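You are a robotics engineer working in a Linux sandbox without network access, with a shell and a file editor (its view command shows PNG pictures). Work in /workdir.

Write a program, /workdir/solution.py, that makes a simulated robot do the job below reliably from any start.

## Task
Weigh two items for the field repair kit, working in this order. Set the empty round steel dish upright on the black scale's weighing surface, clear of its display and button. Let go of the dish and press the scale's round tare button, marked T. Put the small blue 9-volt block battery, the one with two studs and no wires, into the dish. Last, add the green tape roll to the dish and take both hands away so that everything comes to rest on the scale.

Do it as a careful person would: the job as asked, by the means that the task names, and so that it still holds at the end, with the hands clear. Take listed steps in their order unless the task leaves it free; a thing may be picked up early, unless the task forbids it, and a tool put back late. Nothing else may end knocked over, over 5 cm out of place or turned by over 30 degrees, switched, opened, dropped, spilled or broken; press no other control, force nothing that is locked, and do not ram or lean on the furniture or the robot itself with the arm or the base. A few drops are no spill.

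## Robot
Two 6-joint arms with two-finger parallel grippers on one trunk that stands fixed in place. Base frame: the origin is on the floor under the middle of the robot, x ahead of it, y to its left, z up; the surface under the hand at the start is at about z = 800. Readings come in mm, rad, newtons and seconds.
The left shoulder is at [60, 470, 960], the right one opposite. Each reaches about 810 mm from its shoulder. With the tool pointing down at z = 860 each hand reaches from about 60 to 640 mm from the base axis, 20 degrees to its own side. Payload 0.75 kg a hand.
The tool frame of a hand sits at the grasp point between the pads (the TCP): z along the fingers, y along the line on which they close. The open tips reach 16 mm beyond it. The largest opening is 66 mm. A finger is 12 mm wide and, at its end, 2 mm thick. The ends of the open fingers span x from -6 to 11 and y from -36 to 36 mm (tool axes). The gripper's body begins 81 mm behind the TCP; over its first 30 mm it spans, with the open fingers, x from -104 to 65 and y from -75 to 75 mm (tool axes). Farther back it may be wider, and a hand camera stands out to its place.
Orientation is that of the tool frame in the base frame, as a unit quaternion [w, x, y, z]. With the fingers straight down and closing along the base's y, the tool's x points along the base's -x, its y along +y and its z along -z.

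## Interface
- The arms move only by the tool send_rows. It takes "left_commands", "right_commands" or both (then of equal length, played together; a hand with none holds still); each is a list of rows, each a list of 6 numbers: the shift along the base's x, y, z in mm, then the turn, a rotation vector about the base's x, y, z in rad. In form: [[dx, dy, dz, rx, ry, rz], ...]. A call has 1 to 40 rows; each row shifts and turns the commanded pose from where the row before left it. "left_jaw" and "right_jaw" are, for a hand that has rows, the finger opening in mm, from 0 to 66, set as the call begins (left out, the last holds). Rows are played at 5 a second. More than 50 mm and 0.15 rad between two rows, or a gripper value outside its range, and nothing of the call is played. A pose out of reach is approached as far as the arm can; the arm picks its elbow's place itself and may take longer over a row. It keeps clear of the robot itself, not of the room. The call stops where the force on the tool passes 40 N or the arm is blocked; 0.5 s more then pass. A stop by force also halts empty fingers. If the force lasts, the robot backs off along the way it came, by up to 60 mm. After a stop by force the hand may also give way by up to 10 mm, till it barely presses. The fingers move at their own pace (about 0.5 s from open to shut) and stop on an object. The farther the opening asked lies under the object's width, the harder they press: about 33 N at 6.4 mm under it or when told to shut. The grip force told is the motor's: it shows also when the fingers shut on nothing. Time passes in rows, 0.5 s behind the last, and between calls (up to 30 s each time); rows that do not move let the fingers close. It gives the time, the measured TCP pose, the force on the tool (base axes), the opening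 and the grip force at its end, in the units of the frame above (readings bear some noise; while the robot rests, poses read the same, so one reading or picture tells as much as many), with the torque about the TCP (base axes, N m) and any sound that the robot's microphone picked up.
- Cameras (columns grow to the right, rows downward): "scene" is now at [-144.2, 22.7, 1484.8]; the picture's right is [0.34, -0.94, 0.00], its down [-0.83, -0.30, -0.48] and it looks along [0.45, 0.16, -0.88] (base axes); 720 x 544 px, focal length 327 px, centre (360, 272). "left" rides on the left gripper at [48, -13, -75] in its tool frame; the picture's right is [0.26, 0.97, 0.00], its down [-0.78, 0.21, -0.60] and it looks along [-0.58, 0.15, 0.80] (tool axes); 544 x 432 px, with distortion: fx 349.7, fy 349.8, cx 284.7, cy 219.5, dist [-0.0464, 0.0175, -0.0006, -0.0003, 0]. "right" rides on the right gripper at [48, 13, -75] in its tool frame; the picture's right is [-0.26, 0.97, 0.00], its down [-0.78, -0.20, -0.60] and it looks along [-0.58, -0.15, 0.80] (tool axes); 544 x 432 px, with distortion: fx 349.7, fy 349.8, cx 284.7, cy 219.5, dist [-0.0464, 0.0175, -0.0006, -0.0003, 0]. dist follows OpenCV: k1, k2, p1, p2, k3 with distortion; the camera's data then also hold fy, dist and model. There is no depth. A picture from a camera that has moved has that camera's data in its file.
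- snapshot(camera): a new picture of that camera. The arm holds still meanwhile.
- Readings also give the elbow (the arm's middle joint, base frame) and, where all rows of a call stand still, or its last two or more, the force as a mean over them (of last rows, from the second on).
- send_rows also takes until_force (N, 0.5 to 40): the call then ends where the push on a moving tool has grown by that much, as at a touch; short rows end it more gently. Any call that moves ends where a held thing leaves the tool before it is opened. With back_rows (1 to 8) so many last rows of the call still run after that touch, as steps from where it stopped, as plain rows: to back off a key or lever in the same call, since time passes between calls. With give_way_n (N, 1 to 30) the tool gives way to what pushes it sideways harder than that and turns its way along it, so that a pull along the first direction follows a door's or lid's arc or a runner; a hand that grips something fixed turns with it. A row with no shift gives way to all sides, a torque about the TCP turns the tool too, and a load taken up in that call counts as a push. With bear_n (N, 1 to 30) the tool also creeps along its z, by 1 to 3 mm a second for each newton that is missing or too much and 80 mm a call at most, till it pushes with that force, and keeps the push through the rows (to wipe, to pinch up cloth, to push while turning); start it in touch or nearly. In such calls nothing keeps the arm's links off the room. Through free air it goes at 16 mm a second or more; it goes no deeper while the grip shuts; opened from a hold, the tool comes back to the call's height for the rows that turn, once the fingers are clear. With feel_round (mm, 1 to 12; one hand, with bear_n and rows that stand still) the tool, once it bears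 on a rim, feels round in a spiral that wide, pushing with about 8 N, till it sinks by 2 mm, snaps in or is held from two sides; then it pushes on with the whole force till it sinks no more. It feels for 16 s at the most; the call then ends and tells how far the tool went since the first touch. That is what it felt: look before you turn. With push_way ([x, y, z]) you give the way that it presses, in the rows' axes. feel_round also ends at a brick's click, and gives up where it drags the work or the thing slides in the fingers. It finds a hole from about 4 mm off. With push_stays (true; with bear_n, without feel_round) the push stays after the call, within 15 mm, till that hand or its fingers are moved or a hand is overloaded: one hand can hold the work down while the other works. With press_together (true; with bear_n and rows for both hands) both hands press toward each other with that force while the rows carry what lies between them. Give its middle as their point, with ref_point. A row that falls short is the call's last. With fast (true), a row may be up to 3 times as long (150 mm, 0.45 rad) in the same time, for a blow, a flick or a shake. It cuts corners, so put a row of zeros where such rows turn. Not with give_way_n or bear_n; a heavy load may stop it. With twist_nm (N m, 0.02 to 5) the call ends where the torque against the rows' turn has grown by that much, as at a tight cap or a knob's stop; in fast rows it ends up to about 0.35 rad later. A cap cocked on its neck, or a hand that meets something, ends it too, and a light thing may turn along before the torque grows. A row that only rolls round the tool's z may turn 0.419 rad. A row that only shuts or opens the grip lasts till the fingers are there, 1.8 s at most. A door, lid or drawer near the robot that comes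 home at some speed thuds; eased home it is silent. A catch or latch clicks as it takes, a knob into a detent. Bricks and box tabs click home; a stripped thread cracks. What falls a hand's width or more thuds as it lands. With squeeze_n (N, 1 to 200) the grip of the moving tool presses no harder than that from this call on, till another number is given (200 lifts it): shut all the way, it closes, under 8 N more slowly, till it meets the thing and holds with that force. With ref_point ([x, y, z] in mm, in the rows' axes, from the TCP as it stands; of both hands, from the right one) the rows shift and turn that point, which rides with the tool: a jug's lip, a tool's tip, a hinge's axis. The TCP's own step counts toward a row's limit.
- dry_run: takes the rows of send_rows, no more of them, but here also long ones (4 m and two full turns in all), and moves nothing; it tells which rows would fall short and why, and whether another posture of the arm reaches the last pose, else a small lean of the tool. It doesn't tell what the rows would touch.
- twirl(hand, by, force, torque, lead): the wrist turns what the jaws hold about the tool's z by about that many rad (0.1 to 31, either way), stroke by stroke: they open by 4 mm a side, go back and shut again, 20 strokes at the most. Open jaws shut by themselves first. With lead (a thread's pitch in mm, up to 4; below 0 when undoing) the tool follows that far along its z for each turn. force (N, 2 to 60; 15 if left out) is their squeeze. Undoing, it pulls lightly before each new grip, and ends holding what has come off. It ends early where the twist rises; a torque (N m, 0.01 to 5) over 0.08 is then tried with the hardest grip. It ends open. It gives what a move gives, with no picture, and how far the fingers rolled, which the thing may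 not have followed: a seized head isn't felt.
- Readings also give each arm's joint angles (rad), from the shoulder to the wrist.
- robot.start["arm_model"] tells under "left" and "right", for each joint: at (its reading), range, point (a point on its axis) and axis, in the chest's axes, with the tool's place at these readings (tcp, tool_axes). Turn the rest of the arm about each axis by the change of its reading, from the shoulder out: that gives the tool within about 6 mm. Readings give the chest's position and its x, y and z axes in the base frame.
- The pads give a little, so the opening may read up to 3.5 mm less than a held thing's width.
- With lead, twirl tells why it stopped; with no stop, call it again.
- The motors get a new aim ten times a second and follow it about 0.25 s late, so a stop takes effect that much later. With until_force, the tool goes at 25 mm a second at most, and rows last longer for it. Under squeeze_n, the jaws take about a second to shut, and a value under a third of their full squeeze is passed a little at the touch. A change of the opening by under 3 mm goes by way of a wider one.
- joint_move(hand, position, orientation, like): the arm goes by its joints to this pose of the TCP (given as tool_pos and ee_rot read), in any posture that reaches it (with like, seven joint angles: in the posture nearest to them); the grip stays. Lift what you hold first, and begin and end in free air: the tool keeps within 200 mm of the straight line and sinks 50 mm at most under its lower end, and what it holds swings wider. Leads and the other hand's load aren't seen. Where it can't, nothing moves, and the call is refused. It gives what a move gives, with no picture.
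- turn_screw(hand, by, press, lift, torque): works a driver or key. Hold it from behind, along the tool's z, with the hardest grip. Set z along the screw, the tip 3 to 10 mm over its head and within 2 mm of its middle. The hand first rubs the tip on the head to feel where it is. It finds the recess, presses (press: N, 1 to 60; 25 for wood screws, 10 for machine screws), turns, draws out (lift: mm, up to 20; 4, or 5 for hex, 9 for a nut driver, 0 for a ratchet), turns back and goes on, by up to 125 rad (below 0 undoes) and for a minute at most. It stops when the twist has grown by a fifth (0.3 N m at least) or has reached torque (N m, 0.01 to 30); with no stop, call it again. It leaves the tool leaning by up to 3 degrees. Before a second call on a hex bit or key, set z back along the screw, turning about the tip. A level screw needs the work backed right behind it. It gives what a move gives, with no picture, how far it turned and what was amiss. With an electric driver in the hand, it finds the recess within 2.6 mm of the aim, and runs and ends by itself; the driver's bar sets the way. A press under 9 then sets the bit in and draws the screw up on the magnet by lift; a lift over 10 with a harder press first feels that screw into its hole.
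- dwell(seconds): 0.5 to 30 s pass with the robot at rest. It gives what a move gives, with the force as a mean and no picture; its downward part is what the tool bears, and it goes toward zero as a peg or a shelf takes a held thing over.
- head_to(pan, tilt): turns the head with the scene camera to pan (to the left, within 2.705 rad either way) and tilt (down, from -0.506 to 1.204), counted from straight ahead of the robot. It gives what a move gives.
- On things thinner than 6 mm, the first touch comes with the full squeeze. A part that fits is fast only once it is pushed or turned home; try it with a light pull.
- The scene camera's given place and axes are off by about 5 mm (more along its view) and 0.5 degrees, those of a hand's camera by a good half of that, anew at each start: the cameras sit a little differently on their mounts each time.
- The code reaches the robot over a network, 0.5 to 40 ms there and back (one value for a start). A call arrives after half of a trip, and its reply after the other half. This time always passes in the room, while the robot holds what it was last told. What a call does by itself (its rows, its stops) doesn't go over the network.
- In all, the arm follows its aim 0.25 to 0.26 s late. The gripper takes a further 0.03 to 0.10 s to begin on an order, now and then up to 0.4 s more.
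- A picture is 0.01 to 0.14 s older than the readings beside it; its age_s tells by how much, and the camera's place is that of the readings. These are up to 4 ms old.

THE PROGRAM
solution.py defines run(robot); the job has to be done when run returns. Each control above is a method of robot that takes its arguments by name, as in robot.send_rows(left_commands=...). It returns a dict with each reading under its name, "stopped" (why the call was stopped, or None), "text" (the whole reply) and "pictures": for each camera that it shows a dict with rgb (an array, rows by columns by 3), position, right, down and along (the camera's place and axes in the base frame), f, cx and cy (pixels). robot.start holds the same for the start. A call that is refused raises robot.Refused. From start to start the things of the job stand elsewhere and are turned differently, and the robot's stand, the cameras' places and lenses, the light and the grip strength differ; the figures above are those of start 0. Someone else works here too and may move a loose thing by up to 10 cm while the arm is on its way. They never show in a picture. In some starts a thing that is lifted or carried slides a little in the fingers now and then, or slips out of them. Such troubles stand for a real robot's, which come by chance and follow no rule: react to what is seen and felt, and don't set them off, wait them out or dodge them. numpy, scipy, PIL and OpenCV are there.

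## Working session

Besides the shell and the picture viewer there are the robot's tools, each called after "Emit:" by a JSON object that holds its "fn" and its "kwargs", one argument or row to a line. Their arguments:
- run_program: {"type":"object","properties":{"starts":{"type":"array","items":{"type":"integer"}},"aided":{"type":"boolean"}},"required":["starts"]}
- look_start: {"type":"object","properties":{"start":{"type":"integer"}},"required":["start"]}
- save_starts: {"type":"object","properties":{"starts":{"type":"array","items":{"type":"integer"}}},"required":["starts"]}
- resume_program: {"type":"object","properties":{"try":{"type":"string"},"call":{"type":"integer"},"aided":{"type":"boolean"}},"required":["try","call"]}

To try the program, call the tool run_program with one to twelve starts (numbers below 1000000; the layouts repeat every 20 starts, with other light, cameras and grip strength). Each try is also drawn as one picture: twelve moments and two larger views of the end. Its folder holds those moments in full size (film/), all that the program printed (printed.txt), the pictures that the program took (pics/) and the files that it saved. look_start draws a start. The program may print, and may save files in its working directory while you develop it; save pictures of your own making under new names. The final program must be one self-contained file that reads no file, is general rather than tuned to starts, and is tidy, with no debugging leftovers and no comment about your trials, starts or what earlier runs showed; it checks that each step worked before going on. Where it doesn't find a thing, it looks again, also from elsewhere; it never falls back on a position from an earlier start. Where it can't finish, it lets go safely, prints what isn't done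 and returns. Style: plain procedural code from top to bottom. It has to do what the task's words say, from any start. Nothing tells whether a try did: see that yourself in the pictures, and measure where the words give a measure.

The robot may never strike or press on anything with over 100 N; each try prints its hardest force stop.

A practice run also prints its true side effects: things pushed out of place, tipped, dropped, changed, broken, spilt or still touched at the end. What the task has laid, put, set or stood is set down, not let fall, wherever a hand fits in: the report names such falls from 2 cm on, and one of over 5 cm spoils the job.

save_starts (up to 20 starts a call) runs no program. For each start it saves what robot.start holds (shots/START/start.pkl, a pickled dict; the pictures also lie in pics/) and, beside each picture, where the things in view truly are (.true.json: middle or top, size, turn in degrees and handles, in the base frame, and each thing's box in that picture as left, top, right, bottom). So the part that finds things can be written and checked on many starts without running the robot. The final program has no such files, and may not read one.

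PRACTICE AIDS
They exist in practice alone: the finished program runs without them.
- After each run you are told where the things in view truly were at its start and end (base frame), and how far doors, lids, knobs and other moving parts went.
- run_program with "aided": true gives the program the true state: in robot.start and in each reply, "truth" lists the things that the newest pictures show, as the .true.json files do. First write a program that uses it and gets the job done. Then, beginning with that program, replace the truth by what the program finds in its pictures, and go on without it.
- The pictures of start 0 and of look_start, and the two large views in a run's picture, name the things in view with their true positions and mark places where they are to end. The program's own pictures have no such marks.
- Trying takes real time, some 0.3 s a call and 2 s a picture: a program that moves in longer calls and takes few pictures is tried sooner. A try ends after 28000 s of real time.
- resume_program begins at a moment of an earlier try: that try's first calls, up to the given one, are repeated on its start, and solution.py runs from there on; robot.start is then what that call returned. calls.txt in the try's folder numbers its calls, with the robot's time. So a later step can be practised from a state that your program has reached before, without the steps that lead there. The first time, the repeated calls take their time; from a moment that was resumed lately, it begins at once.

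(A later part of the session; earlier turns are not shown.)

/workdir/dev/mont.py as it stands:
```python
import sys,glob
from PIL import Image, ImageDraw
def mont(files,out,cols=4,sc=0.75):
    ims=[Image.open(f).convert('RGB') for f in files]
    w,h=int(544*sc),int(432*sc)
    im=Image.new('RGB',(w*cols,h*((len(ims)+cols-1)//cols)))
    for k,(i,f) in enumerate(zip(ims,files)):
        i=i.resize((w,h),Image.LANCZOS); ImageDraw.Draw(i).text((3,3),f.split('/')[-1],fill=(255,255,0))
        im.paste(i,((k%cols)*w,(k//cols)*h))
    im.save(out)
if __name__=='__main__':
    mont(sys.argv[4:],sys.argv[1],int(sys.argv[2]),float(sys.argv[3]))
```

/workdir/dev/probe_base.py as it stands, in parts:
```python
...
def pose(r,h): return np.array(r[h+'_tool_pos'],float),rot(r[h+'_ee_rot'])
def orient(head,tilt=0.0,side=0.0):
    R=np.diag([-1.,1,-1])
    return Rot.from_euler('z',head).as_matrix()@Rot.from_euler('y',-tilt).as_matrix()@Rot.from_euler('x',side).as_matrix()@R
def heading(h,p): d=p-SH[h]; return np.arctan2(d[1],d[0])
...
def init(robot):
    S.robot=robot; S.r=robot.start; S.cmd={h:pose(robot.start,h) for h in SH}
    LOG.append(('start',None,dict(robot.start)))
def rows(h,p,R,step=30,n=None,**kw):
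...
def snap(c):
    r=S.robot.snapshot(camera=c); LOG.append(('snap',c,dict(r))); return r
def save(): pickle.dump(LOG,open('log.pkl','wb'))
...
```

View /tmp/a.png

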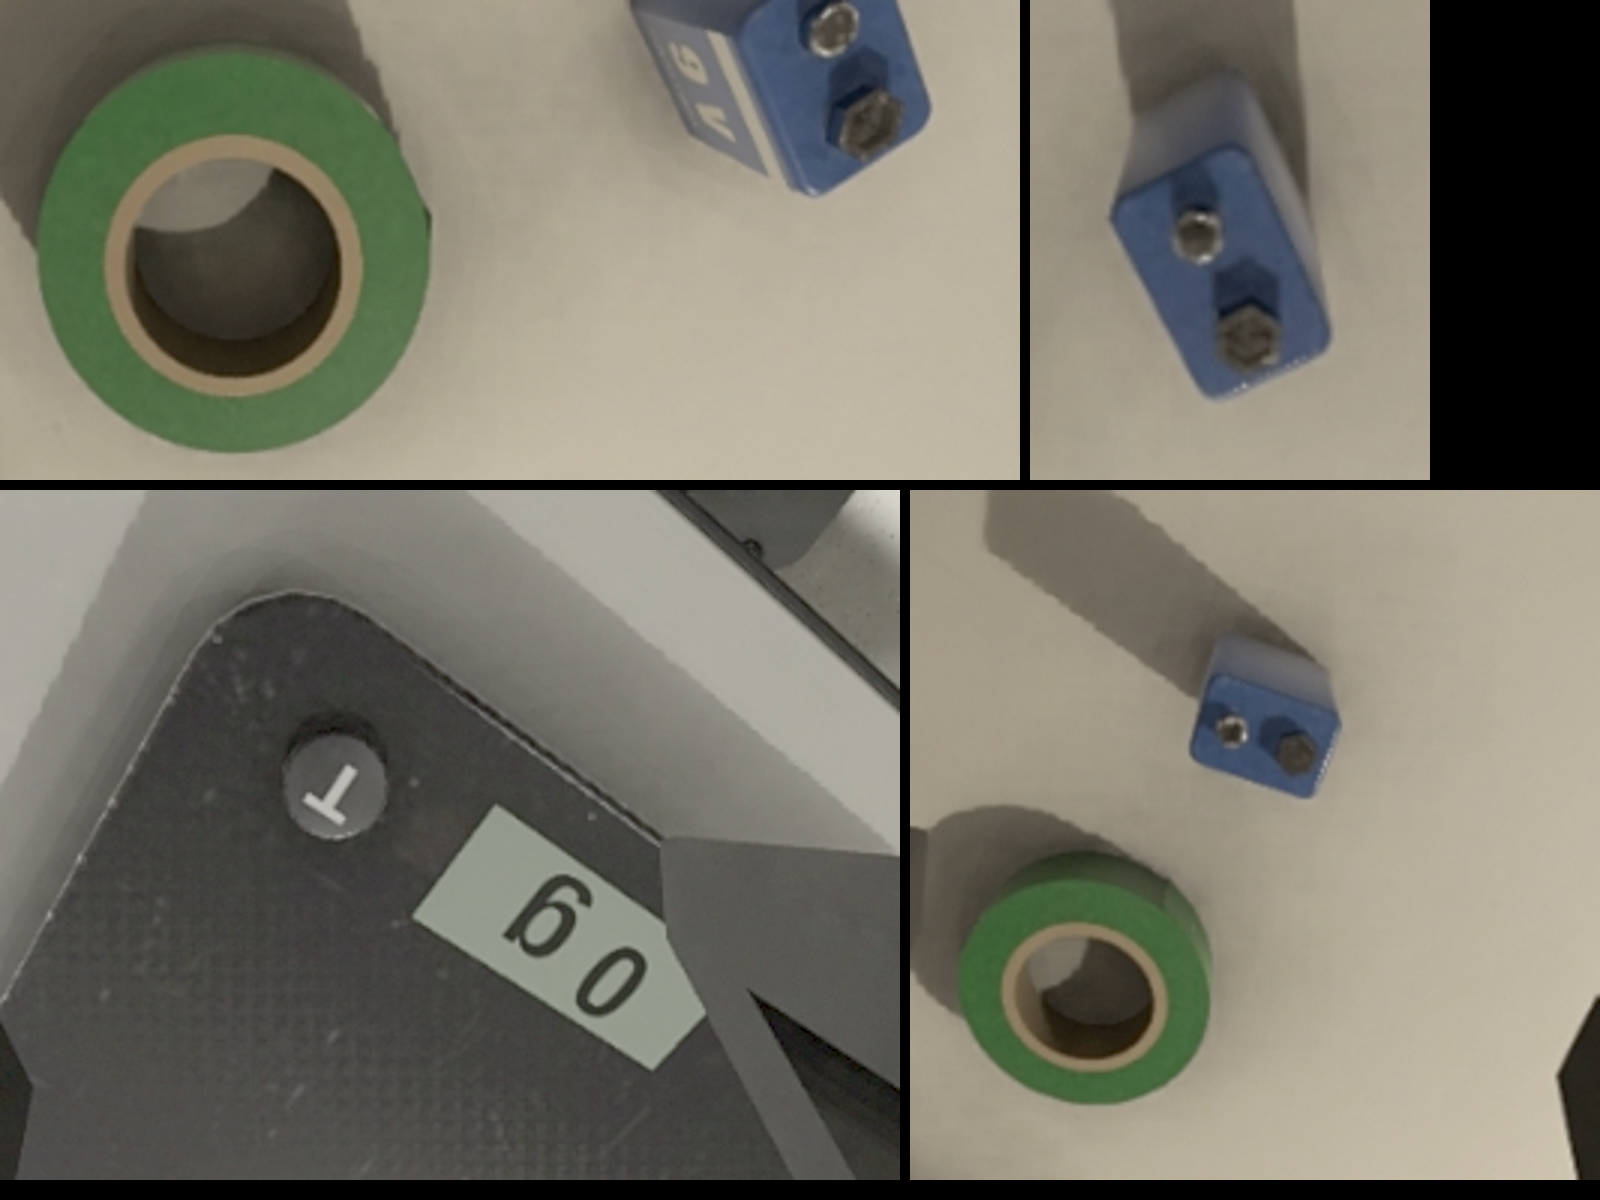

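View /tmp/b.png

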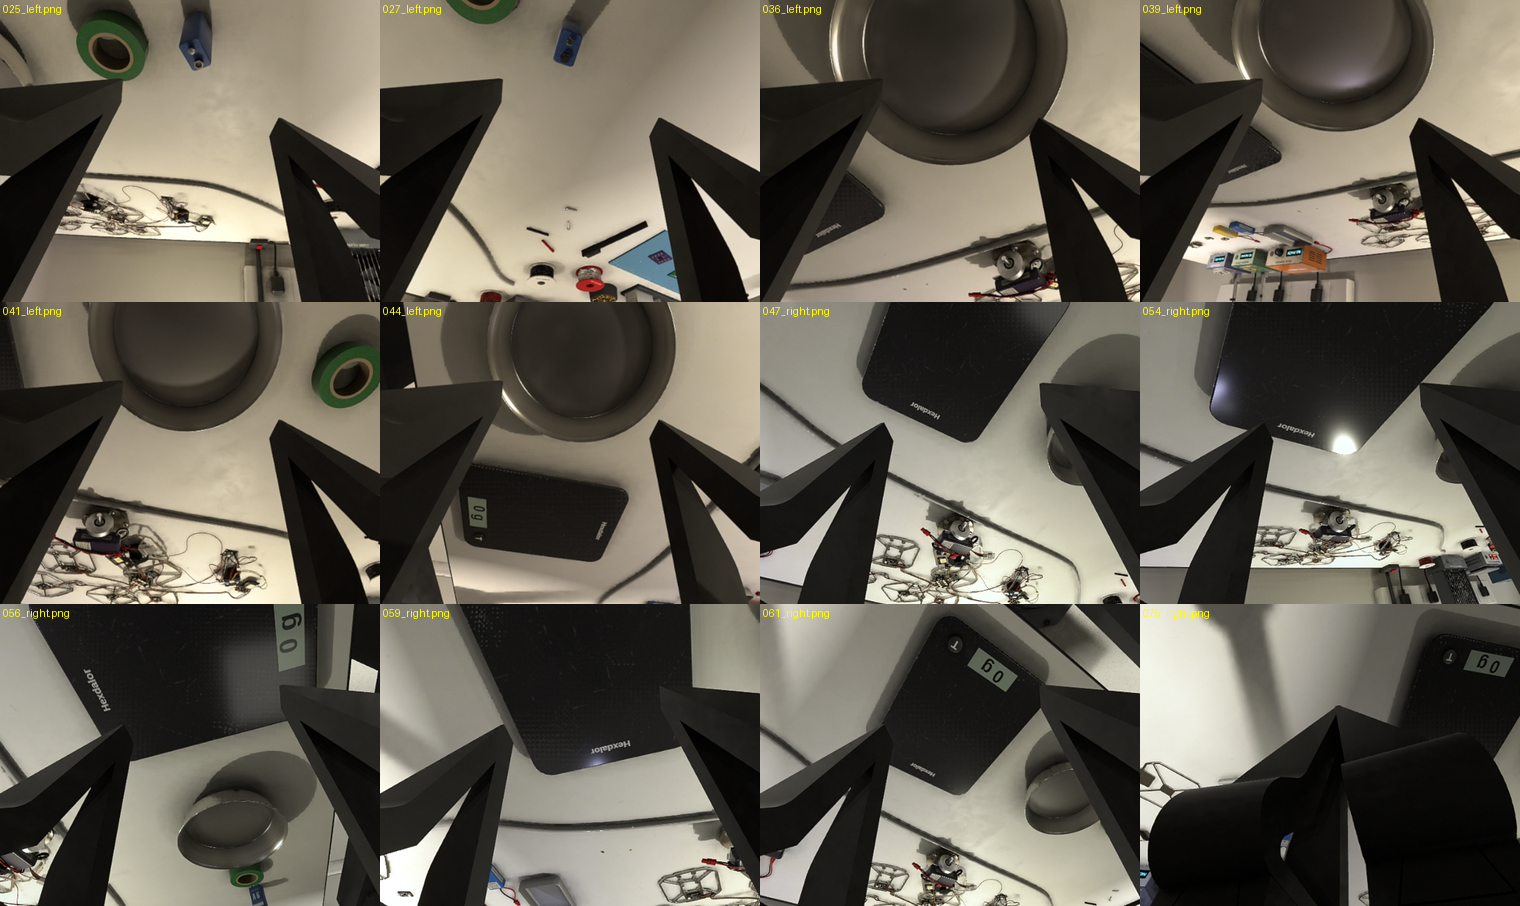

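```bash
cd /workdir; cat > dev/ba.py <<'EOF'
import numpy as np, pickle, cv2, sys
from scipy.spatial.transform import Rotation as Rot
from scipy.optimize import least_squares
from scipy.ndimage import map_coordinates, gaussian_filter
def camR(p): 
    M=np.array([p['right'],p['down'],p['along']],float); u,_,v=np.linalg.svd(M); return u@v
def proj(p,R,c,P):
    q=(P-c)@R.T; z=np.maximum(q[...,2],1); x=q[...,0]/z; y=q[...,1]/z
    if 'dist' in p:
        k1,k2,p1,p2,k3=p['dist']; r2=np.minimum(x*x+y*y,2.5); s=1+k1*r2+k2*r2*r2
        x,y=x*s+2*p1*x*y+p2*(r2+2*x*x),y*s+p1*(r2+2*y*y)+2*p2*x*y
    return np.stack([p['cx']+p['f']*x,p['cy']+p.get('fy',p['f'])*y],-1)
def circle(r,z,n,c=(0,0)):
    a=np.arange(n)*2*np.pi/n; N=np.c_[np.cos(a),np.sin(a),0*a]
    return N*r+[c[0],c[1],z],N
def rrect(hx,hy,r,z,n,c=(0,0)):
    P=[];N=[]
    for k in range(4):
        a=k*np.pi/2; d=np.array([np.cos(a),np.sin(a),0]); t=np.array([-d[1],d[0],0]); h,w=(hx,hy) if k%2==0 else (hy,hx)
        for s in np.linspace(-1,1,n)*(w-max(r,1.5)): P.append(d*h+t*s); N.append(d)
        if r>0:
            for b in (0.4,0.785,1.17):
                m=d*np.cos(b)+t*np.sin(b); P.append(d*(h-r)+t*(w-r)+m*r); N.append(m)
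    return np.array(P)+[c[0],c[1],z],np.array(N)
G0=dict(tr=31,ti=20,bx=13.1,by=8.7,bz=45,dr=74,sx=110,sy=85,sr=20,dx=-86,dy=0,dhx=15,dhy=34,dz=18.5,br=11)
def model(T,g):
    out=[]
    def add(name,PN,ch,pol,yaw=None):
        t=T[name]; R=Rot.from_euler('z',t['yaw'] if yaw is None else yaw,degrees=True).as_matrix()
        P,N=PN; out.append((P@R.T+[*t['centre'][:2],800],N@R.T,np.full(len(P),ch),np.full(len(P),pol)))
    add('insulating tape',circle(g['tr'],19,40),1,-1); add('insulating tape',circle(g['ti'],19,30),1,1)
    add('block battery',rrect(g['bx'],g['by'],2.5,g['bz'],5),2,-1)
    add('parts dish',circle(g['dr'],41.5,60),0,0)
    add('parts scale',rrect(g['sx'],g['sy'],g['sr'],17.5,14),0,1,0)
    add('parts scale',rrect(g['dhx'],g['dhy'],0,g['dz'],6,(g['dx'],g['dy'])),0,-1,0)
    ids=np.concatenate([np.full(len(o[0]),i) for i,o in enumerate(out)])
    return [np.concatenate([o[i] for o in out]) for i in range(4)]+[ids]
def chans(rgb):
    l=np.log(gaussian_filter(rgb.astype(np.float32),(0.8,0.8,0))+8)
    return [l.mean(2),2*(l[...,1]-(l[...,0]+l[...,2])/2),1.5*(l[...,2]-l[...,0])]
FING={'left':[[(0,120),(178,108),(178,150),(28,432),(0,432)],[(400,165),(383,195),(425,432),(544,432),(544,270)]],
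      'right':[[(178,168),(0,270),(0,432),(160,432),(195,200)],[(398,113),(398,152),(540,432),(544,432),(544,125)]]}
def fmask(h):
    m=np.zeros((432,544),np.uint8)
    for q in FING[h]: cv2.fillPoly(m,[np.array(q)],1)
    return cv2.dilate(m,np.ones((15,15)))==0
def pert(R,c,x): return R@Rot.from_rotvec(x[:3]).as_matrix().T,c+x[3:]
def visible(uv,ok):
    i=np.round(uv).astype(int); v=(i[:,0]>3)&(i[:,1]>3)&(i[:,0]<ok.shape[1]-4)&(i[:,1]<ok.shape[0]-4)
    v[v]=ok[i[v,1],i[v,0]]; return v
def normals(p,R,c,P,N):
    uv=proj(p,R,c,P); t=proj(p,R,c,P+np.cross([0,0,1],N)*.1)-uv; n=np.c_[t[:,1],-t[:,0]]; n/=np.linalg.norm(n,axis=1)[:,None]+1e-9
    n*=np.sign(((proj(p,R,c,P+N*.1)-uv)*n).sum(1))[:,None]; return uv,n
def search(C,uv,n,ch,pol,w):
    s=np.arange(-w,w+.01,.25); Q=uv[:,None]+n[:,None]*s[:,None]; g=np.zeros(Q.shape[:2])
    for k in range(3):
        m=ch==k
        if m.any():
            f=lambda q:map_coordinates(C[k],[q[...,1],q[...,0]],order=1,mode='nearest')
            g[m]=f(Q[m]+n[m][:,None])-f(Q[m]-n[m][:,None])
    g=np.where(pol[:,None]==0,abs(g),g*pol[:,None])
    j=(g*np.exp(-.5*(s/w)**2)).argmax(1); return uv+n*s[j][:,None],g[np.arange(len(j)),j]
def fitpic(p,h,M,x0=None):
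    P,N,ch,pol,ids=M; C=chans(p['rgb']); R0,c0=camR(p),np.array(p['position'],float)
    ok=fmask(h) if h!='scene' else np.ones(C[0].shape,bool)
    if x0 is None:
        uv,n=normals(p,R0,c0,P,N); best=(-1,)
        Cs=[gaussian_filter(c,1.5) for c in C]; Gx=np.array([np.gradient(c,axis=1) for c in Cs]);Gy=np.array([np.gradient(c,axis=0) for c in Cs])
        for a in np.arange(-.1,.101,.008):
            for b in np.arange(-.1,.101,.008):
              for e in (-.04,0,.04):
                x=np.r_[R0.T@[a,b,e],0,0,0]; u=proj(p,*pert(R0,c0,x),P); v=visible(u,ok); i=np.round(u[v]).astype(int)
                g=Gx[ch[v],i[:,1],i[:,0]]*n[v,0]+Gy[ch[v],i[:,1],i[:,0]]*n[v,1]
                sc=np.clip(np.where(pol[v]==0,abs(g),g*pol[v]),0,.1).sum()
                if sc>best[0]: best=(sc,x)
        x=best[1]; ws=(10,8,6,4,3,2,2)
    else: x=x0; ws=(3,2,2)
    for w in ws:
        uv,n=normals(p,*pert(R0,c0,x),P,N); q,g=search(C,uv,n,ch,pol,w); v=visible(uv,ok)&(g>.06)
        f=lambda x:np.r_[((proj(p,*pert(R0,c0,x),P[v])-q[v])*n[v]).sum(1),x[:3]/.06,x[3:]/15]
        r=least_squares(f,x,loss='cauchy',f_scale=max(.7,w/4),x_scale=[.01]*3+[1]*3); x=r.x
    cov=np.linalg.inv(r.jac.T@r.jac)
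    return x,v,q,n,np.sqrt(np.diag(cov))
def load(f):
    out=[]
    for k,a,r in pickle.load(open(f,'rb')):
        if k=='start': T={t['name']:t for t in r['truth']}; st=r
        if k=='snap': out.append((a,r))
    return T,st,out
if __name__=='__main__':
    T,st,S=load(sys.argv[1]); S=[(h,r) for h,r in S if h!='scene' and r[h+'_gripper_width']>60]
    g=dict(G0); X=[None]*len(S)
    for it in range(3):
        M=model(T,g); F=[fitpic(r['pictures'][h],h,M,x) for (h,r),x in zip(S,X)]; X=[f[0] for f in F]
        keys=[k for k in g if k not in('sx','sy','dz')]
        def res(z):
            P=model(T,{**g,**dict(zip(keys,z))})[0]; o=[]
            for i,((h,r),(x,v,q,n,_)) in enumerate(zip(S,F)):
                p=r['pictures'][h]; x=z[len(keys)+6*i:][:6]
                o+=[((proj(p,*pert(camR(p),p['position'],x),P[v])-q[v])*n[v]).sum(1),x[:3]/.06,x[3:]/15]
            return np.concatenate(o)
        z=least_squares(res,np.r_[[g[k] for k in keys],np.ravel(X)],loss='cauchy',f_scale=.7,x_scale='jac',max_nfev=8).x
        g.update(zip(keys,z)); X=list(z[len(keys):].reshape(-1,6)); print({k:round(float(v),2) for k,v in g.items()})
    np.set_printoptions(suppress=True,precision=1,linewidth=200)
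    ims=[]
    for (h,r),x,f in zip(S,X,F):
        p=r['pictures'][h]; t=np.array(r[h+'_tool_pos']); c=p['position']
        dt=c+x[3:]+Rot.from_rotvec(x[:3]).apply(t-c)-t
        print(h,t,'rot',np.degrees(x[:3]),'dtcp',dt,'sd',np.degrees(f[4][:3]),f[4][3:],f[1].sum())
        im=p['rgb'].copy()
        for u in proj(p,*pert(camR(p),c,x),M[0]): 
            if abs(u).max()<1000: cv2.circle(im,tuple(np.round(u).astype(int)),1,(255,0,0),-1)
        ims.append(cv2.resize(im,None,fx=.5,fy=.5,interpolation=cv2.INTER_AREA))
    while len(ims)%6: ims.append(ims[0]*0)
    cv2.imwrite('/tmp/a.png',np.vstack([np.hstack(ims[i:i+6]) for i in range(0,len(ims),6)])[...,::-1])
EOF
time python3 dev/ba.py runs/002_start0/log.pkl
```

```text
Traceback (most recent call last):
  File "/workdir/dev/ba.py", line 91, in <module>
    T,st,S=load(sys.argv[1]); S=[(h,r) for h,r in S if h!='scene' and r[h+'_gripper_width']>60]
                                                                      ~^^^^^^^^^^^^^^^^^^^^
KeyError: 'right_gripper_width'

real	0m1.551s
user	0m1.041s
sys	0m0.347s
```

View /tmp/a.png

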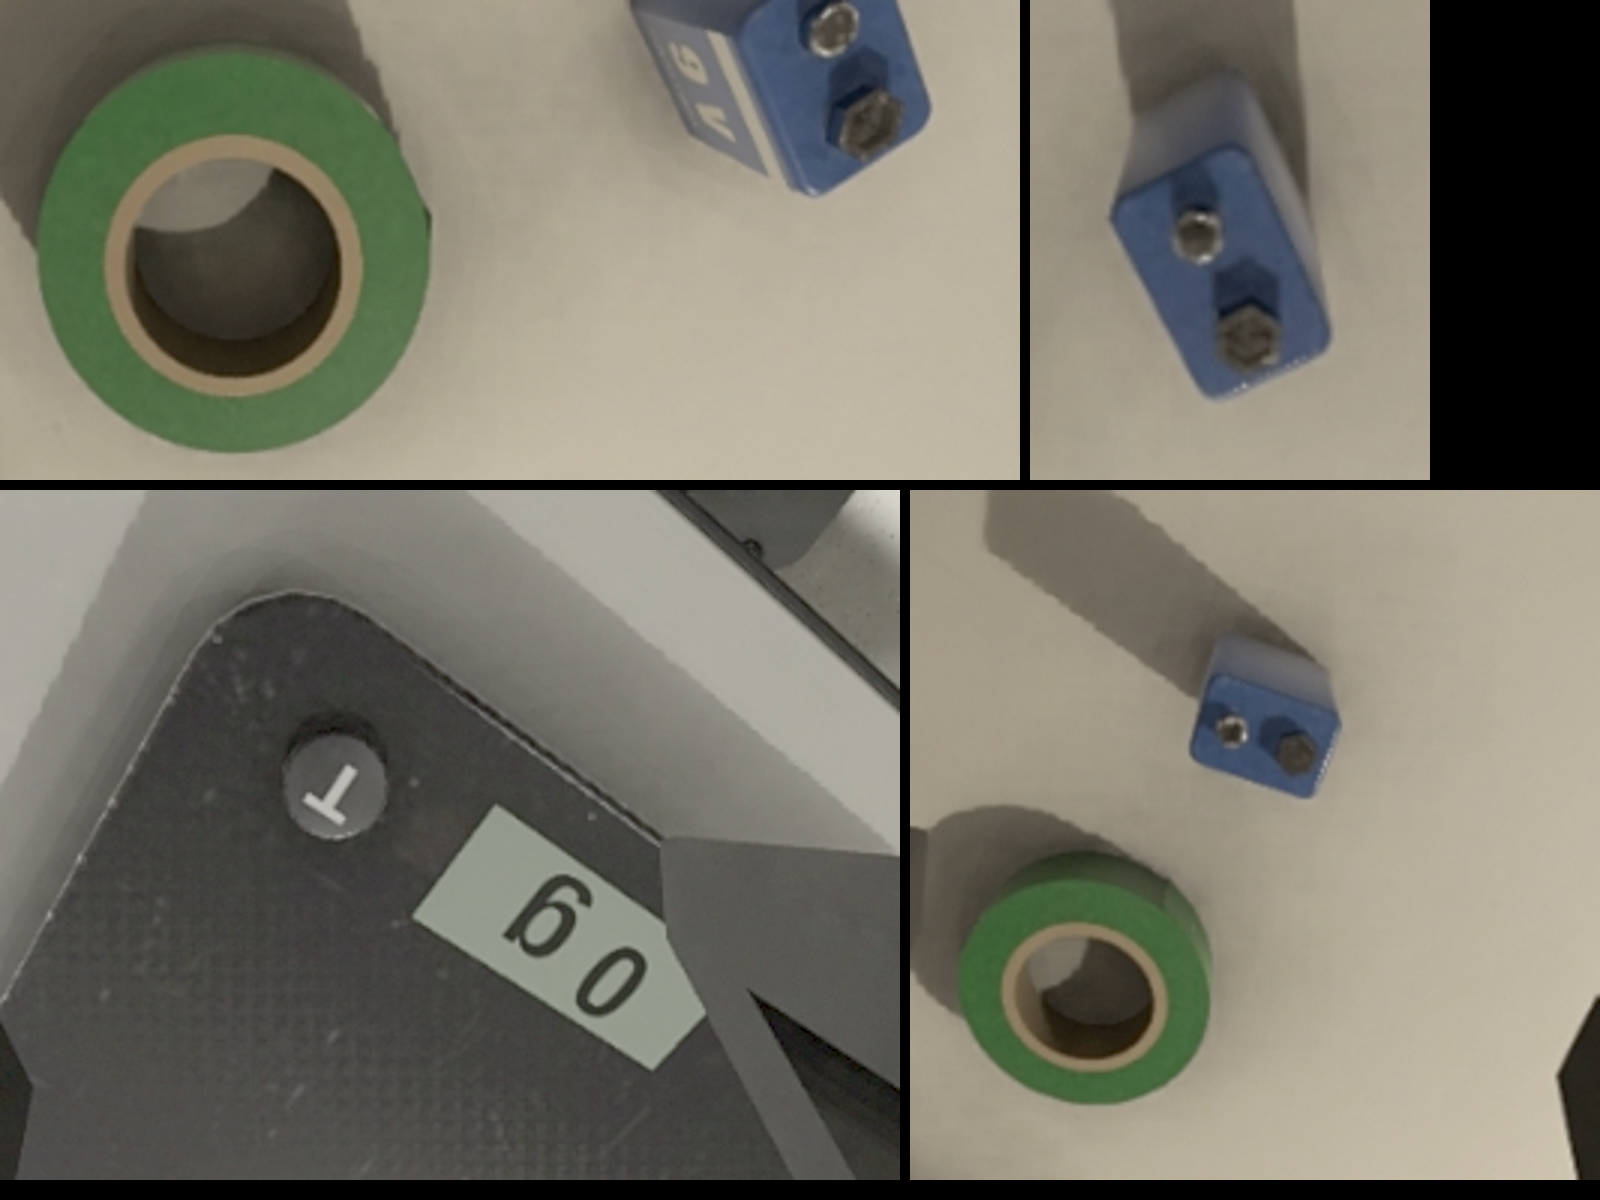

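```bash
cd /workdir; python3 - <<'EOF'
s=open('dev/ba.py').read()
s=s.replace("        if k=='snap': out.append((a,r))","        if k!='snap': last=r\n        else: out.append((a,{**last,**r}))")
open('dev/ba.py','w').write(s)
EOF
time python3 dev/ba.py runs/002_start0/log.pkl
```

```text
{'tr': 30.92, 'ti': 20.43, 'bx': 13.09, 'by': 8.51, 'bz': 44.6, 'dr': 74.11, 'sx': 110.0, 'sy': 85.0, 'sr': 20.13, 'dx': -86.26, 'dy': -0.49, 'dhx': 13.28, 'dhy': 32.69, 'dz': 18.5, 'br': 11.0}
{'tr': 30.88, 'ti': 20.56, 'bx': 13.05, 'by': 8.44, 'bz': 44.5, 'dr': 74.13, 'sx': 110.0, 'sy': 85.0, 'sr': 20.18, 'dx': -85.71, 'dy': -0.31, 'dhx': 12.58, 'dhy': 32.17, 'dz': 18.5, 'br': 11.0}
{'tr': 30.8, 'ti': 20.61, 'bx': 12.86, 'by': 8.36, 'bz': 43.6, 'dr': 74.19, 'sx': 110.0, 'sy': 85.0, 'sr': 20.27, 'dx': -85.79, 'dy': 0.07, 'dhx': 12.52, 'dhy': 31.34, 'dz': 18.5, 'br': 2391.01}
right [ 301.5 -195.4 1049.3] rot [ 0.2  2.9 -4.1] dtcp [ 3.5 -5.3  7.6] sd [0.5 0.4 0.2] [2.1 2.6 2. ] 82
left [ 391.4  292.9 1029. ] rot [-0.1  1.2 -1.8] dtcp [4.9 8.7 2. ] sd [1.1 0.5 0.1] [2.7 5.7 1. ] 100
left [388.  292.5 961.2] rot [ 2.2 -1.5 -2.3] dtcp [-3.3  0.6  2.2] sd [1.1 0.4 0.3] [1.4 4.7 0.5] 95
left [388.  292.3 911.4] rot [-0.6 -2.2  2.7] dtcp [-3.1  5.7  0.4] sd [0.8 0.5 0.3] [1.4 2.6 0.9] 83
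left [351.4 312.8 942.3] rot [ 1.2 -0.2 -2.7] dtcp [-0.1  3.9 -0.6] sd [0.5 0.3 0.3] [0.7 1.9 0.9] 104
left [382.5 294.  956.3] rot [ 2.   0.6 -2. ] dtcp [1.7 2.  2.5] sd [0.7 0.4 0.2] [1.6 2.6 0.9] 111
left [383.1 294.3 956.4] rot [ 1.   0.1 -1.8] dtcp [0.4 2.9 0.4] sd [0.1 0.3 0.1] [1.1 0.3 0.6] 154
left [ 377.6  371.5 1040.7] rot [ 2.  -0.5 -2.3] dtcp [-2.8 -1.   2.5] sd [0.8 0.6 0.2] [2.9 4.3 2.4] 105
left [376.1 374.8 974.5] rot [ 1.5  1.  -1.7] dtcp [1.4 1.1 3.2] sd [0.6 1.5 0.5] [5.4 2.5 2.6] 79
left [376.3 374.2 926.8] rot [ 1.2  0.9 -1.9] dtcp [0.9 1.9 2.4] sd [0.5 1.4 0.5] [3.7 1.8 2.1] 64
left [337.8 385.9 961.7] rot [ 1.7  2.7 -1. ] dtcp [3.7 0.8 2.5] sd [0.4 1.  0.5] [2.8 2.1 3. ] 90
left [372.1 374.8 971.8] rot [ 1.9  1.1 -1.9] dtcp [1.4 1.  4.1] sd [0.8 1.9 0.7] [7.1 3.3 2.6] 53
left [373.6 374.5 972.4] rot [ 0.9  0.9 -1.8] dtcp [1.4 1.7 1.4] sd [0.1 0.5 0.1] [1.7 0.4 1. ] 166
left [ 389.   134.7 1045. ] rot [ 0.8 -1.  -1.6] dtcp [-1.2  6.1 -0.5] sd [0.3 0.3 0.1] [1.7 1.4 0.9] 72
left [390.6 131.6 971.8] rot [ 1.1 -1.7 -1.9] dtcp [-2.   4.6  0.2] sd [0.3 0.3 0.2] [1.4 1.4 0.6] 55
left [388.9 133.1 921.6] rot [ 1.8 -0.8 -1.5] dtcp [0.5 2.6 0.8] sd [0.3 0.8 0.2] [2.8 1.2 0.7] 48
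left [360.6 160.1 948.9] rot [ 2.   0.4 -1.2] dtcp [ 3.1  3.  -0.5] sd [0.2 0.3 0.2] [1.2 0.8 0.7] 56
left [386.1 132.6 967.8] rot [ 2.3 -0.2 -1.7] dtcp [2.2 2.1 0.4] sd [0.1 0.7 0.1] [3.  0.7 0.9] 100
left [387.1 132.6 966.5] rot [ 0.9 -0.6 -1.7] dtcp [0.3 4.7 0.5] sd [0.1 0.2 0.1] [1.  0.4 0.5] 119
right [ 377.7 -104.1 1037.9] rot [-0.8  2.  -4.4] dtcp [ 0.4 -1.7  7.4] sd [0.8 1.4 0.5] [8.7 5.3 2. ] 53
right [ 378.7 -101.8  962.7] rot [ 0.   2.1 -4.5] dtcp [ 0.9 -4.7  6.9] sd [0.6 0.7 0.4] [3.8 3.2 1. ] 43
right [ 380.4 -101.8  907.4] rot [-0.4  2.6 -4.6] dtcp [ 2.6 -4.1  6.5] sd [0.5 0.4 0.3] [2.1 2.1 0.7] 34
right [ 352.2 -130.2  943.5] rot [ 0.6  3.7 -4.6] dtcp [ 3.3 -5.8  3.8] sd [0.4 0.5 0.4] [3.3 2.  0.9] 38
right [ 379.4 -103.2  959. ] rot [ 1.5  1.7 -3.5] dtcp [ 8.4 -0.  -7.7] sd [0.1 0.3 0.1] [1.4 0.4 0.5] 152
right [ 379.6 -101.   952.3] rot [ 0.7  1.6 -4.1] dtcp [-2.4 -6.3  6.3] sd [0.9 1.3 0.5] [6.6 4.2 1.4] 32
right [ 296.1 -151.5 1041.9] rot [-0.7  3.2 -4.3] dtcp [ 5.4 -3.5  9.8] sd [0.2 0.3 0.1] [1.9 1.1 1.3] 106
right [ 294.3 -156.7  974.8] rot [-0.5  3.2 -4.5] dtcp [ 4.  -4.5  8.9] sd [0.1 0.3 0.1] [1.2 0.7 1. ] 93
right [ 295.5 -156.7  916.7] rot [-0.5  2.9 -4.9] dtcp [ 2.5 -5.1  7.9] sd [0.1 0.2 0.1] [0.7 0.4 0.9] 75
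right [ 268.6 -188.2  960. ] rot [ 0.4  3.7 -4.6] dtcp [ 2.5 -6.   4.7] sd [0.2 0.2 0.1] [0.7 0.7 1.3] 99
right [ 292.8 -158.3  969.8] rot [ 0.2  1.  -2.3] dtcp [19.2 -4.8 -0.8] sd [0.1 0.4 0.1] [1.8 0.4 1.2] 157
right [ 294.9 -156.1  966. ] rot [ 0.3  2.7 -4.4] dtcp [ 1.4 -6.   6.4] sd [0.6 0.3 0.2] [1.1 2.6 1.5] 69
real	0m41.542s
user	0m43.284s
sys	0m0.520s
```

```bash
cd /workdir; cat > dev/kin.py <<'EOF'
import numpy as np, pickle, sys
from scipy.spatial.transform import Rotation as Rot
J=[0,1,3,4,5,6]
def fk(m,q):
    R=np.eye(3); t=np.zeros(3); ax=[];pt=[]
    for j,a in zip(J,q):
        w=R@np.array(m['axis'][j]); w/=np.linalg.norm(w); p=R@np.array(m['point'][j])+t
        E=Rot.from_rotvec(w*(a-m['at'][j])).as_matrix(); R=E@R; t=E@(t-p)+p; ax.append(w); pt.append(p)
    p=R@np.array(m['tcp'])+t; ax=np.array(ax)
    return p+[0,0,960],R@Rot.from_matrix(np.array(m['tool_axes']).T).as_matrix(),np.vstack([np.cross(ax,p-np.array(pt)).T,ax.T])
def rot(q): return Rot.from_quat([q[1],q[2],q[3],q[0]]).as_matrix()
if __name__=='__main__':
    np.set_printoptions(suppress=True,precision=1,linewidth=200)
    L=pickle.load(open(sys.argv[1],'rb')); M=L[0][2]['arm_model']; prev={h:np.array(L[0][2][h+'_joint angles'])[J] for h in M}
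    for k,a,r in L:
        if k!='rows': continue
        h,p,R=a; q=np.array(r[h+'_joint angles'])[J]; pm,Rm,Jac=fk(M[h],q)
        tp=np.array(r[h+'_tool_pos']); tR=rot(r[h+'_ee_rot'])
        dq=np.linalg.solve(Jac,np.r_[p-tp,Rot.from_matrix(R@tR.T).as_rotvec()])
        tau=(Jac*np.r_[[1e-3]*3,[1]*3][:,None]).T@np.r_[r[h+'_force'],r[h+'_torque']]
        print(h[0],'fkerr',pm-tp,'moved',np.round((q-prev[h])*1000),'lag',dq*1000,'tau',np.round(tau*10)); prev[h]=q
EOF
python3 dev/kin.py runs/002_start0/log.pkl
```

```text
r fkerr [ 0.3 -0.3  0.1] moved [-120. -560.  754.   10. -199. -616.] lag [  1.4 -22.2  24.7 -12.3 -13.6   0.8] tau [  1.  -5. -47.   0. -28.   1.]
l fkerr [-0.3  0.7 -0.2] moved [ 218.  -61.  170.    5.  -98. -264.] lag [  6.9 -25.7  15.6  -5.4 -11.2  -6.8] tau [ -3.  -5. -52.  -2. -31.   0.]
l fkerr [0.3 0.5 0.1] moved [   5.   14.  212.    0. -262.   -3.] lag [ 1.7 13.8  7.3 -5.6 -9.4 -0.6] tau [  3. -21. -17.   2.   1.   0.]
l fkerr [ 0.1  0.  -0.1] moved [   2.   64.   95.    0. -158.   -2.] lag [ 1.2 16.9  4.1 -5.9 -9.4 -0.1] tau [ -1. -24. -22.   1.  -1.   1.]
l fkerr [ 0.  -0.1  0. ] moved [  -4. -354.  347.    7. -316.  -14.] lag [  5.3 -13.4   0.4 -12.2  -2.   15.6] tau [ -2.  -2. -45.  -1. -24.  -0.]
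l fkerr [ 0.4 -0.1 -0.1] moved [  18.  283. -415.  -29.  460.  821.] lag [-13.9  22.  -20.5  17.5   3.4  -5.7] tau [ 7. 10. 46.  2. 24. -1.]
l fkerr [ 0.4  0.2 -0. ] moved [  -18.     5.    -7.    31.     9. -1613.] lag [  4.5  17.7 -14.6 -14.9  -3.4   8.7] tau [ 2. 11. 52.  1. 27.  0.]
l fkerr [ 0.3 -0.2  0.3] moved [-193. -156. -100.   -7.  276.  798.] lag [ -2.4 -20.2  -5.3  -7.1   4.3   9.4] tau [ 3. 28. 20.  1. -6. -0.]
l fkerr [ 0.1 -0.2  0.1] moved [  -9.   11.  213.    2. -257.    3.] lag [  7.8  17.4  -0.9 -10.8  -3.    8. ] tau [ -5. -19. -19.  -3.   0.   0.]
l fkerr [-0.3 -0.2  0.3] moved [   2.   59.  101.    0. -160.    0.] lag [  4.9  22.    2.1  -9.2 -10.8   6. ] tau [ -2. -20. -21.  -1.  -1.   0.]
l fkerr [ 0.2 -0.1  0.2] moved [  -2. -373.  290.    3. -241.   -5.] lag [  5.9  -7.5   8.7 -11.  -13.   10.8] tau [  5.  -3. -41.   2. -22.  -0.]
l fkerr [-0.   0.2 -0.1] moved [  17.  309. -375.  -28.  398.  815.] lag [-11.9  22.6 -16.2  16.7   0.1  -3.9] tau [ 5. 11. 48.  1. 23. -1.]
l fkerr [ 0.1 -0.5  0.1] moved [  -15.     7.   -11.    28.     7. -1611.] lag [  6.5  15.9  -6.4 -13.8  -6.8  10.4] tau [ 4. 11. 46.  1. 22.  0.]
l fkerr [ 0.1 -0.1  0.1] moved [ 502.  457. -869.   -5.  412.  799.] lag [  6.7  15.  -27.   -6.3  12.4   8.4] tau [-2. 20. 56. -2. 38. -0.]
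l fkerr [ 0.2 -0.  -0.3] moved [   2.   12.  227.    0. -246.    2.] lag [ 4.7  9.7  4.1 -7.  -4.4  6.1] tau [ -3. -29. -24.  -2.  -3.  -0.]
l fkerr [-0.   0.4 -0.2] moved [   0.   28.  126.    0. -154.    0.] lag [  4.4  19.3 -12.1  -7.3   2.1   6.9] tau [ -2. -22. -18.  -2.  -2.  -0.]
l fkerr [0.  0.1 0.2] moved [   4. -333.  433.    0. -414.    4.] lag [  0.9 -25.    4.   -7.5  -6.1   5.4] tau [ -3.   3. -44.  -1. -28.  -0.]
l fkerr [-0.  -0.5 -0.1] moved [  12.  298. -535.  -23.  557.  804.] lag [-10.9  16.6 -20.4  17.3   6.1  -2.5] tau [ 8. 16. 53.  3. 33. -1.]
l fkerr [-0.3 -0.3 -0. ] moved [  -14.     7.    -7.    30.     7. -1599.] lag [  3.9   8.8 -12.5 -14.2  -0.4  -2.2] tau [ 3. 22. 61.  2. 36.  0.]
l fkerr [-0.4 -0.1  0.1] moved [-320. -700.  589.  -12.  110.  960.] lag [-11.5 -10.1  17.8  -1.3 -11.5   1.7] tau [  0.  -1. -42.   0. -29.  -0.]
r fkerr [ 0.1  0.  -0.2] moved [   5.  438. -589.    9.  146. -342.] lag [ 10.1  15.  -11.7 -19.7  -7.8  -2.6] tau [-3. 24. 60. -3. 41.  0.]
r fkerr [-0.3 -0.1 -0.5] moved [   2.    7.  241.    0. -251.   -5.] lag [  8.5  12.7   8.2 -19.8 -20.9   2.3] tau [ -4. -26. -29.  -2.  -9.   0.]
r fkerr [ 0.6 -0.3 -0.1] moved [  -4.   42.  117.    0. -166.  -11.] lag [ 11.2  20.3  11.9 -20.6 -28.   14.5] tau [  4. -23. -21.   1.  -4.   0.]
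r fkerr [-0.  -0.  -0.2] moved [   4. -351.  452.   12. -415.  -17.] lag [  7.8 -19.   20.9 -30.5 -31.6  29.4] tau [  0.  -5. -50.  -0. -30.  -0.]
r fkerr [-0.   0.1  0. ] moved [  -5.  321. -578.   -8.  593. -774.] lag [ 13.4  -0.2  16.5 -24.3 -34.    3.8] tau [-2. 21. 58. -0. 36.  1.]
r fkerr [ 0.5  0.1 -0.1] moved [   8.    4.   16.  -14.  -30. 1594.] lag [ 3.7 -2.3 -2.  -7.3 -2.6  9.1] tau [ -9. -12. -33.  -3. -23.  -0.]
r fkerr [-0.2  0.1  0.1] moved [  70. -351.  225.   12.  137. -787.] lag [  9.2 -26.9  28.4 -20.5 -20.3  -2.5] tau [ -4.  -5. -53.  -1. -39.   0.]
r fkerr [ 0.2  0.1 -0.5] moved [  -5.   -2.  231.    0. -254.  -19.] lag [ 12.9  16.9  14.2 -19.4 -24.5  16.3] tau [  2. -20. -23.   1.  -3.   0.]
r fkerr [-0.4 -0.1 -0.3] moved [   0.   65.  115.   -2. -179.   -4.] lag [ 14.4  22.3  14.5 -18.6 -31.   20.7] tau [  5. -22. -20.   1.  -2.   0.]
r fkerr [-0.1  0.1 -0.3] moved [   4. -365.  332.    9. -290.   -9.] lag [  9.5  -4.2  20.7 -25.3 -37.3  27. ] tau [  5.  -6. -43.   1. -23.  -1.]
r fkerr [-0.3  0.2 -0. ] moved [  -7.  311. -446.    2.  480. -782.] lag [ 18.5   5.2  12.2 -31.5 -34.2  12. ] tau [-3. 11. 51. -1. 28.  1.]
r fkerr [ 0.2 -0.1 -0.1] moved [  12.    3.    9.  -28.  -28. 1604.] lag [ 5.   3.   2.9 -2.9 -5.6  5.9] tau [ -8.   1. -15.  -3. -11.   0.]
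r fkerr [0.1 0.5 0.6] moved [-316. -351.  115.   15.  237. -679.] lag [  6.  -13.5  23.9 -16.6 -14.9   1.7] tau [  1.  -3. -44.   2. -30.   0.]
```

```bash
cd /workdir; cat dev/probe_base.py > solution.py; cat >> solution.py <<'EOF'
def settle(h,p,R,n=6):
    for i in range(n):
        pm,Rm=pose(S.r,h); pc,Rc=S.cmd[h]
        e=p-pm; er=Rot.from_matrix(R@Rm.T)
        print('   settle err',np.round(-e,1),np.round(-np.degrees(er.as_rotvec()),1))
        if i<n-1: rows(h,pc+e,er.as_matrix()@Rc,n=1)
def run(robot):
    init(robot)
    T={t['name']:np.array(t.get('centre',t.get('top'))) for t in robot.start['truth']}
    rows('right',np.array([330,-150,1000.]),orient(1.57))
    rows('right',np.array([330,-40,930.]),orient(1.57,0.9))
    rows('left',np.array([330,130,960.]),orient(-1.57)); snap('right')
    rows('left',np.array([330,130,960.]),orient(-1.57),left_jaw=20,n=4); snap('right')
    rows('left',np.array([330,130,960.]),orient(0),left_jaw=66); snap('right')
    rows('left',np.array([300,400,1000.]),orient(-0.3))
    c=T['parts dish']
    R=orient(1.3,0.6); rows('right',c-R[:,2]*150+[0,0,0],R); snap('right')
    R=orient(1.3,0.6); rows('right',c-R[:,2]*200+[-15,-60,-60],R); snap('right')
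    rows('right',np.array([300,-300,1000.]),orient(0.5))
    for name in ('insulating tape','parts dish'):
        c=T[name]; R=orient(heading('left',c),0.2)
        for d in (150,70):
            p=c-R[:,2]*d+[0,0,20]; rows('left',p,R); settle('left',p,R); snap('left')
        for dp in ([4,0,0],[-8,0,0],[4,4,0],[0,-8,0]):
            p=p+dp; rows('left',S.cmd['left'][0]+dp,S.cmd['left'][1]); settle('left',p,R,4); snap('left')
        rows('left',p+[0,0,80],R)
    save()
EOF
```

```text
(no output)
```

Emit:
{"fn": "run_program", "kwargs": {
  "starts": [0],
  "aided": true
}}

```text
start 0: the program ran to its end; ended at 68 s after 84 calls; force stops 0; side effects: none; picture: runs/003_start0/film.png
truly, at the start (base frame, mm): parts dish middle [390.0, 131.0, 821.0], turned 83.0 degrees; parts scale pan top [398.0, -100.0, 818.0], turned -90.0 degrees; parts scale tare button middle [294.0, -155.0, 819.0], slid to -0.0 (shut 0.0, open 2.0); block battery middle [377.0, 374.0, 824.0], turned 22.0 degrees; insulating tape middle [388.0, 293.0, 809.0], turned 179.0 degrees; parts scale middle [380.0, -100.0, 809.0], turned -90.0 degrees; red battery plug middle [658.0, -9.0, 846.0], turned 162.0 degrees; black shrink sleeve middle [645.0, 530.0, 802.0], turned 10.0 degrees; black pack lead middle [674.0, 47.0, 851.0]; red pack lead middle [675.0, 47.0, 852.0]; purple battery pack middle [669.0, 54.0, 843.0], turned -88.0 degrees; red encoder power wire middle [738.0, 303.0, 814.0]; clear balance plug middle [666.0, 126.0, 848.0], turned -151.0 degrees; black encoder power wire middle [741.0, 308.0, 812.0]; motor phase socket middle [748.0, 295.0, 822.0], turned 118.0 degrees; axle carrier middle [676.0, 57.0, 823.0], turned -89.0 degrees
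truly, at the end (base frame, mm): parts dish middle [390.0, 131.0, 821.0], turned 83.0 degrees; parts scale pan top [398.0, -100.0, 818.0], turned -90.0 degrees; parts scale tare button middle [294.0, -155.0, 819.0], slid to -0.0 (shut 0.0, open 2.0); block battery middle [377.0, 374.0, 824.0], turned 22.0 degrees; insulating tape middle [388.0, 293.0, 809.0], turned 179.0 degrees; parts scale middle [380.0, -100.0, 809.0], turned -90.0 degrees; black sleeved pack cable middle [654.0, 87.0, 834.0]; clear balance plug middle [666.0, 126.0, 848.0], turned -151.0 degrees; LED strip offcut middle [644.0, 88.0, 804.0]; red balance lead middle [671.0, 100.0, 845.0]; purple battery pack middle [669.0, 54.0, 843.0], turned -88.0 degrees; black pack lead middle [674.0, 47.0, 851.0]; red pack lead middle [675.0, 47.0, 852.0]; axle carrier middle [676.0, 57.0, 823.0], turned -89.0 degrees; red battery plug middle [658.0, -9.0, 846.0], turned 162.0 degrees; sleeved voltage regulator middle [695.0, 55.0, 840.0], turned -90.0 degrees
truly, parts that move: parts scale tare button slides from 0 (shut) to 2 (open) mm: -0 at the start, -0 to -0 on the way, -0 at the end
8.7, -0.5] w 65.8 0.1 None []
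   settle err [-0.3 -0.6  2.1] [-0.1 -0.1  0. ]
left n 1 t 56.8 cmd [388.3 138.5 909. ] err [-3.5  1.8  2.7] [-0.3  0.1  0.2] F [-7.0, 6.3, 2.4] w 65.8 0.0 None []
   settle err [ 0.5 -0.7  2.1] [-0.3 -0.3 -0. ]
left n 1 t 57.5 cmd [387.8 139.2 906.9] err [-2.1  0.7  3.7] [-0.6 -0.4  0.1] F [-3.6, 2.7, 3.7] w 65.8 0.0 None []
   settle err [ 1.4 -1.1  1. ] [-0.3 -0.5 -0.1]
left n 1 t 58.3 cmd [379.8 139.2 906.9] err [ 0.1  1.3 -1.6] [-0.2  0.3  0.1] F [5.8, -4.8, 3.0] w 65.8 0.1 None []
   settle err [ 3.6 -0.5 -4.3] [ 0.1  0.2 -0.2]
left n 1 t 59.0 cmd [376.2 139.7 911.2] err [ 0.4  2.6 -9.3] [0.4 0.9 0.1] F [10.9, -10.0, -1.6] w 65.8 0.1 None []
   settle err [ 0.3  1.3 -7.7] [0.6 0.6 0. ]
left n 1 t 59.8 cmd [375.9 138.3 919. ] err [ -1.3   5.6 -14.6] [ 1.3  1.5 -0. ] F [4.3, -3.3, -8.6] w 65.8 0.1 None []
   settle err [-1.7  2.9 -5.2] [ 0.9  0.6 -0.1]
left n 1 t 60.5 cmd [377.6 135.4 924.2] err [ -1.8   6.5 -15.8] [ 1.5  1.6 -0. ] F [3.2, -3.7, -6.7] w 65.8 0.0 None []
   settle err [-0.5  0.9 -1.2] [0.2 0.  0. ]
left n 1 t 61.3 cmd [381.6 139.4 924.2] err [ -2.9   4.1 -14.2] [ 1.2  1.2 -0. ] F [6.9, -9.2, -4.6] w 65.8 0.1 None []
   settle err [-1.6 -1.5  0.4] [-0.1 -0.4 -0. ]
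left n 1 t 62.0 cmd [383.2 140.8 923.8] err [ -4.1   3.9 -13.8] [ 1.   1.4 -0.1] F [1.1, -2.7, -8.2] w 65.8 0.0 None []
   settle err [-1.2 -0.3  0.4] [-0.2  0.2 -0.1]
left n 1 t 62.7 cmd [384.4 141.1 923.4] err [ -4.7   4.2 -12.9] [ 0.8  1.5 -0.3] F [1.3, -1.4, -6.0] w 65.8 0.2 None []
   settle err [-0.6  0.3  0.9] [-0.2  0.1 -0.2]
left n 1 t 63.5 cmd [385.  140.8 922.5] err [-2.4  4.5 -9.6] [ 0.7  1.  -0. ] F [-3.7, 4.7, -6.0] w 65.8 0.0 None []
   settle err [2.3 0.3 3.3] [-0.1 -0.4  0.2]
left n 1 t 64.2 cmd [385.  132.8 922.5] err [-1.6  5.1 -2.1] [0.1 0.3 0.1] F [-8.1, 9.9, -3.4] w 65.8 0.1 None []
   settle err [ 3.1  0.9 10.8] [-0.7 -1.2  0.4]
left n 1 t 65.0 cmd [381.9 131.8 911.7] err [0.1 3.7 4.3] [-0.8 -0.3  0.3] F [-1.2, 2.3, 5.8] w 65.8 0.2 None []
   settle err [ 1.7 -1.5  6.4] [-0.9 -0.6  0.2]
left n 1 t 65.7 cmd [380.2 133.3 905.3] err [-0.4  2.1  6.5] [-1.3 -0.5  0.2] F [1.1, 0.1, 4.3] w 65.8 0.0 None []
   settle err [-0.5 -1.6  2.2] [-0.5 -0.2 -0.1]
left n 1 t 66.4 cmd [380.7 134.9 903.1] err [-1.6  1.6  4.9] [-1.1 -0.3  0.1] F [-0.6, 0.5, 4.4] w 65.8 0.0 None []
   settle err [-1.2 -0.5 -1.6] [ 0.2  0.2 -0.1]
left n 3 t 67.6 cmd [380.3 137.  989.6] err [ -2.4   0.9 -17.5] [ 1.3  1.3 -0.1] F [0.6, -0.9, -7.8] w 65.8 0.0 None []
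```

```bash
cd /workdir; grep settle runs/003_start0/printed.txt | head -34; cd runs/003_start0/pics; python3 /workdir/dev/mont.py /tmp/a.png 3 1 $(ls *.png | sed -n '4,9p')
```

```text
   settle err [-6.9  5.1  3.2] [-0.1  0.1  0.4]
   settle err [1.4 0.4 0.7] [-0.2 -0.3 -0.3]
   settle err [ 1.2 -1.2  0.2] [-0.1 -0.4 -0.3]
   settle err [ 0.3 -0.7 -0.5] [0.1 0.3 0.2]
   settle err [ 0.7 -1.4 -0.2] [-0.2  0.3 -0.2]
   settle err [ 1.8 -0.9 -0.1] [-0.  -0.  -0.3]
   settle err [-1.3  3.   9.3] [-0.7 -0.7  0.1]
   settle err [-1.6  2.2 -2.8] [0.  0.3 0.1]
   settle err [-0.5  0.1 -2.4] [ 0.1  0.2 -0.3]
   settle err [-0.7 -0.2 -1.8] [ 0.1  0.3 -0.1]
   settle err [-0.2 -0.9 -1.2] [0.3 0.1 0.2]
   settle err [-0.1 -1.  -1.1] [0.3 0.1 0.1]
   settle err [-1.4 -1.2  1.1] [ 0.1 -0.2 -0. ]
   settle err [ 0.2 -0.9  1.9] [-0.2 -0.2 -0.1]
   settle err [ 2.1 -0.2  1.5] [-0.3 -0.4 -0.1]
   settle err [ 1.6 -0.  -0.3] [-0.1 -0.3 -0.1]
   settle err [ 1.6  0.9 -6.6] [ 0.2  0.7 -0. ]
   settle err [-0.6 -0.5 -3.3] [0.2 0.5 0.1]
   settle err [-0.4 -0.5 -1.5] [0.1 0.2 0.1]
   settle err [-0.3 -0.1  0.4] [ 0.2 -0.1 -0. ]
   settle err [-2.6 -0.   0.3] [ 0.3  0.  -0. ]
   settle err [-1.2  1.   1.1] [ 0.2 -0.1 -0. ]
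   settle err [-0.8  0.2  1.6] [-0.4  0.1  0. ]
   settle err [1.5 0.6 2.9] [-0.3 -0.4 -0.3]
   settle err [2.7 2.1 5.6] [-0.4 -0.9  0.1]
   settle err [ 1.1 -1.2  0.2] [-0.1 -0.2  0.1]
   settle err [ 0.9 -1.7  0.1] [-0.1 -0.2 -0.1]
   settle err [ 0.4 -0.2 -0. ] [ 0.3 -0.1 -0.1]
   settle err [-3.1  3.6  0.6] [-0.3  0.1  0.5]
   settle err [-0.2 -0.7  0.2] [-0.1  0.1 -0.3]
   settle err [ 0.5 -1.7  0.5] [-0.1  0.  -0.3]
   settle err [ 1.9 -0.4  0.3] [ 0.2 -0.5  0.3]
   settle err [-0.7 -1.8 -0.4] [-0.1  0.3 -0.3]
   settle err [-0.3 -1.2 -0.6] [-0.   0.2 -0.2]
```

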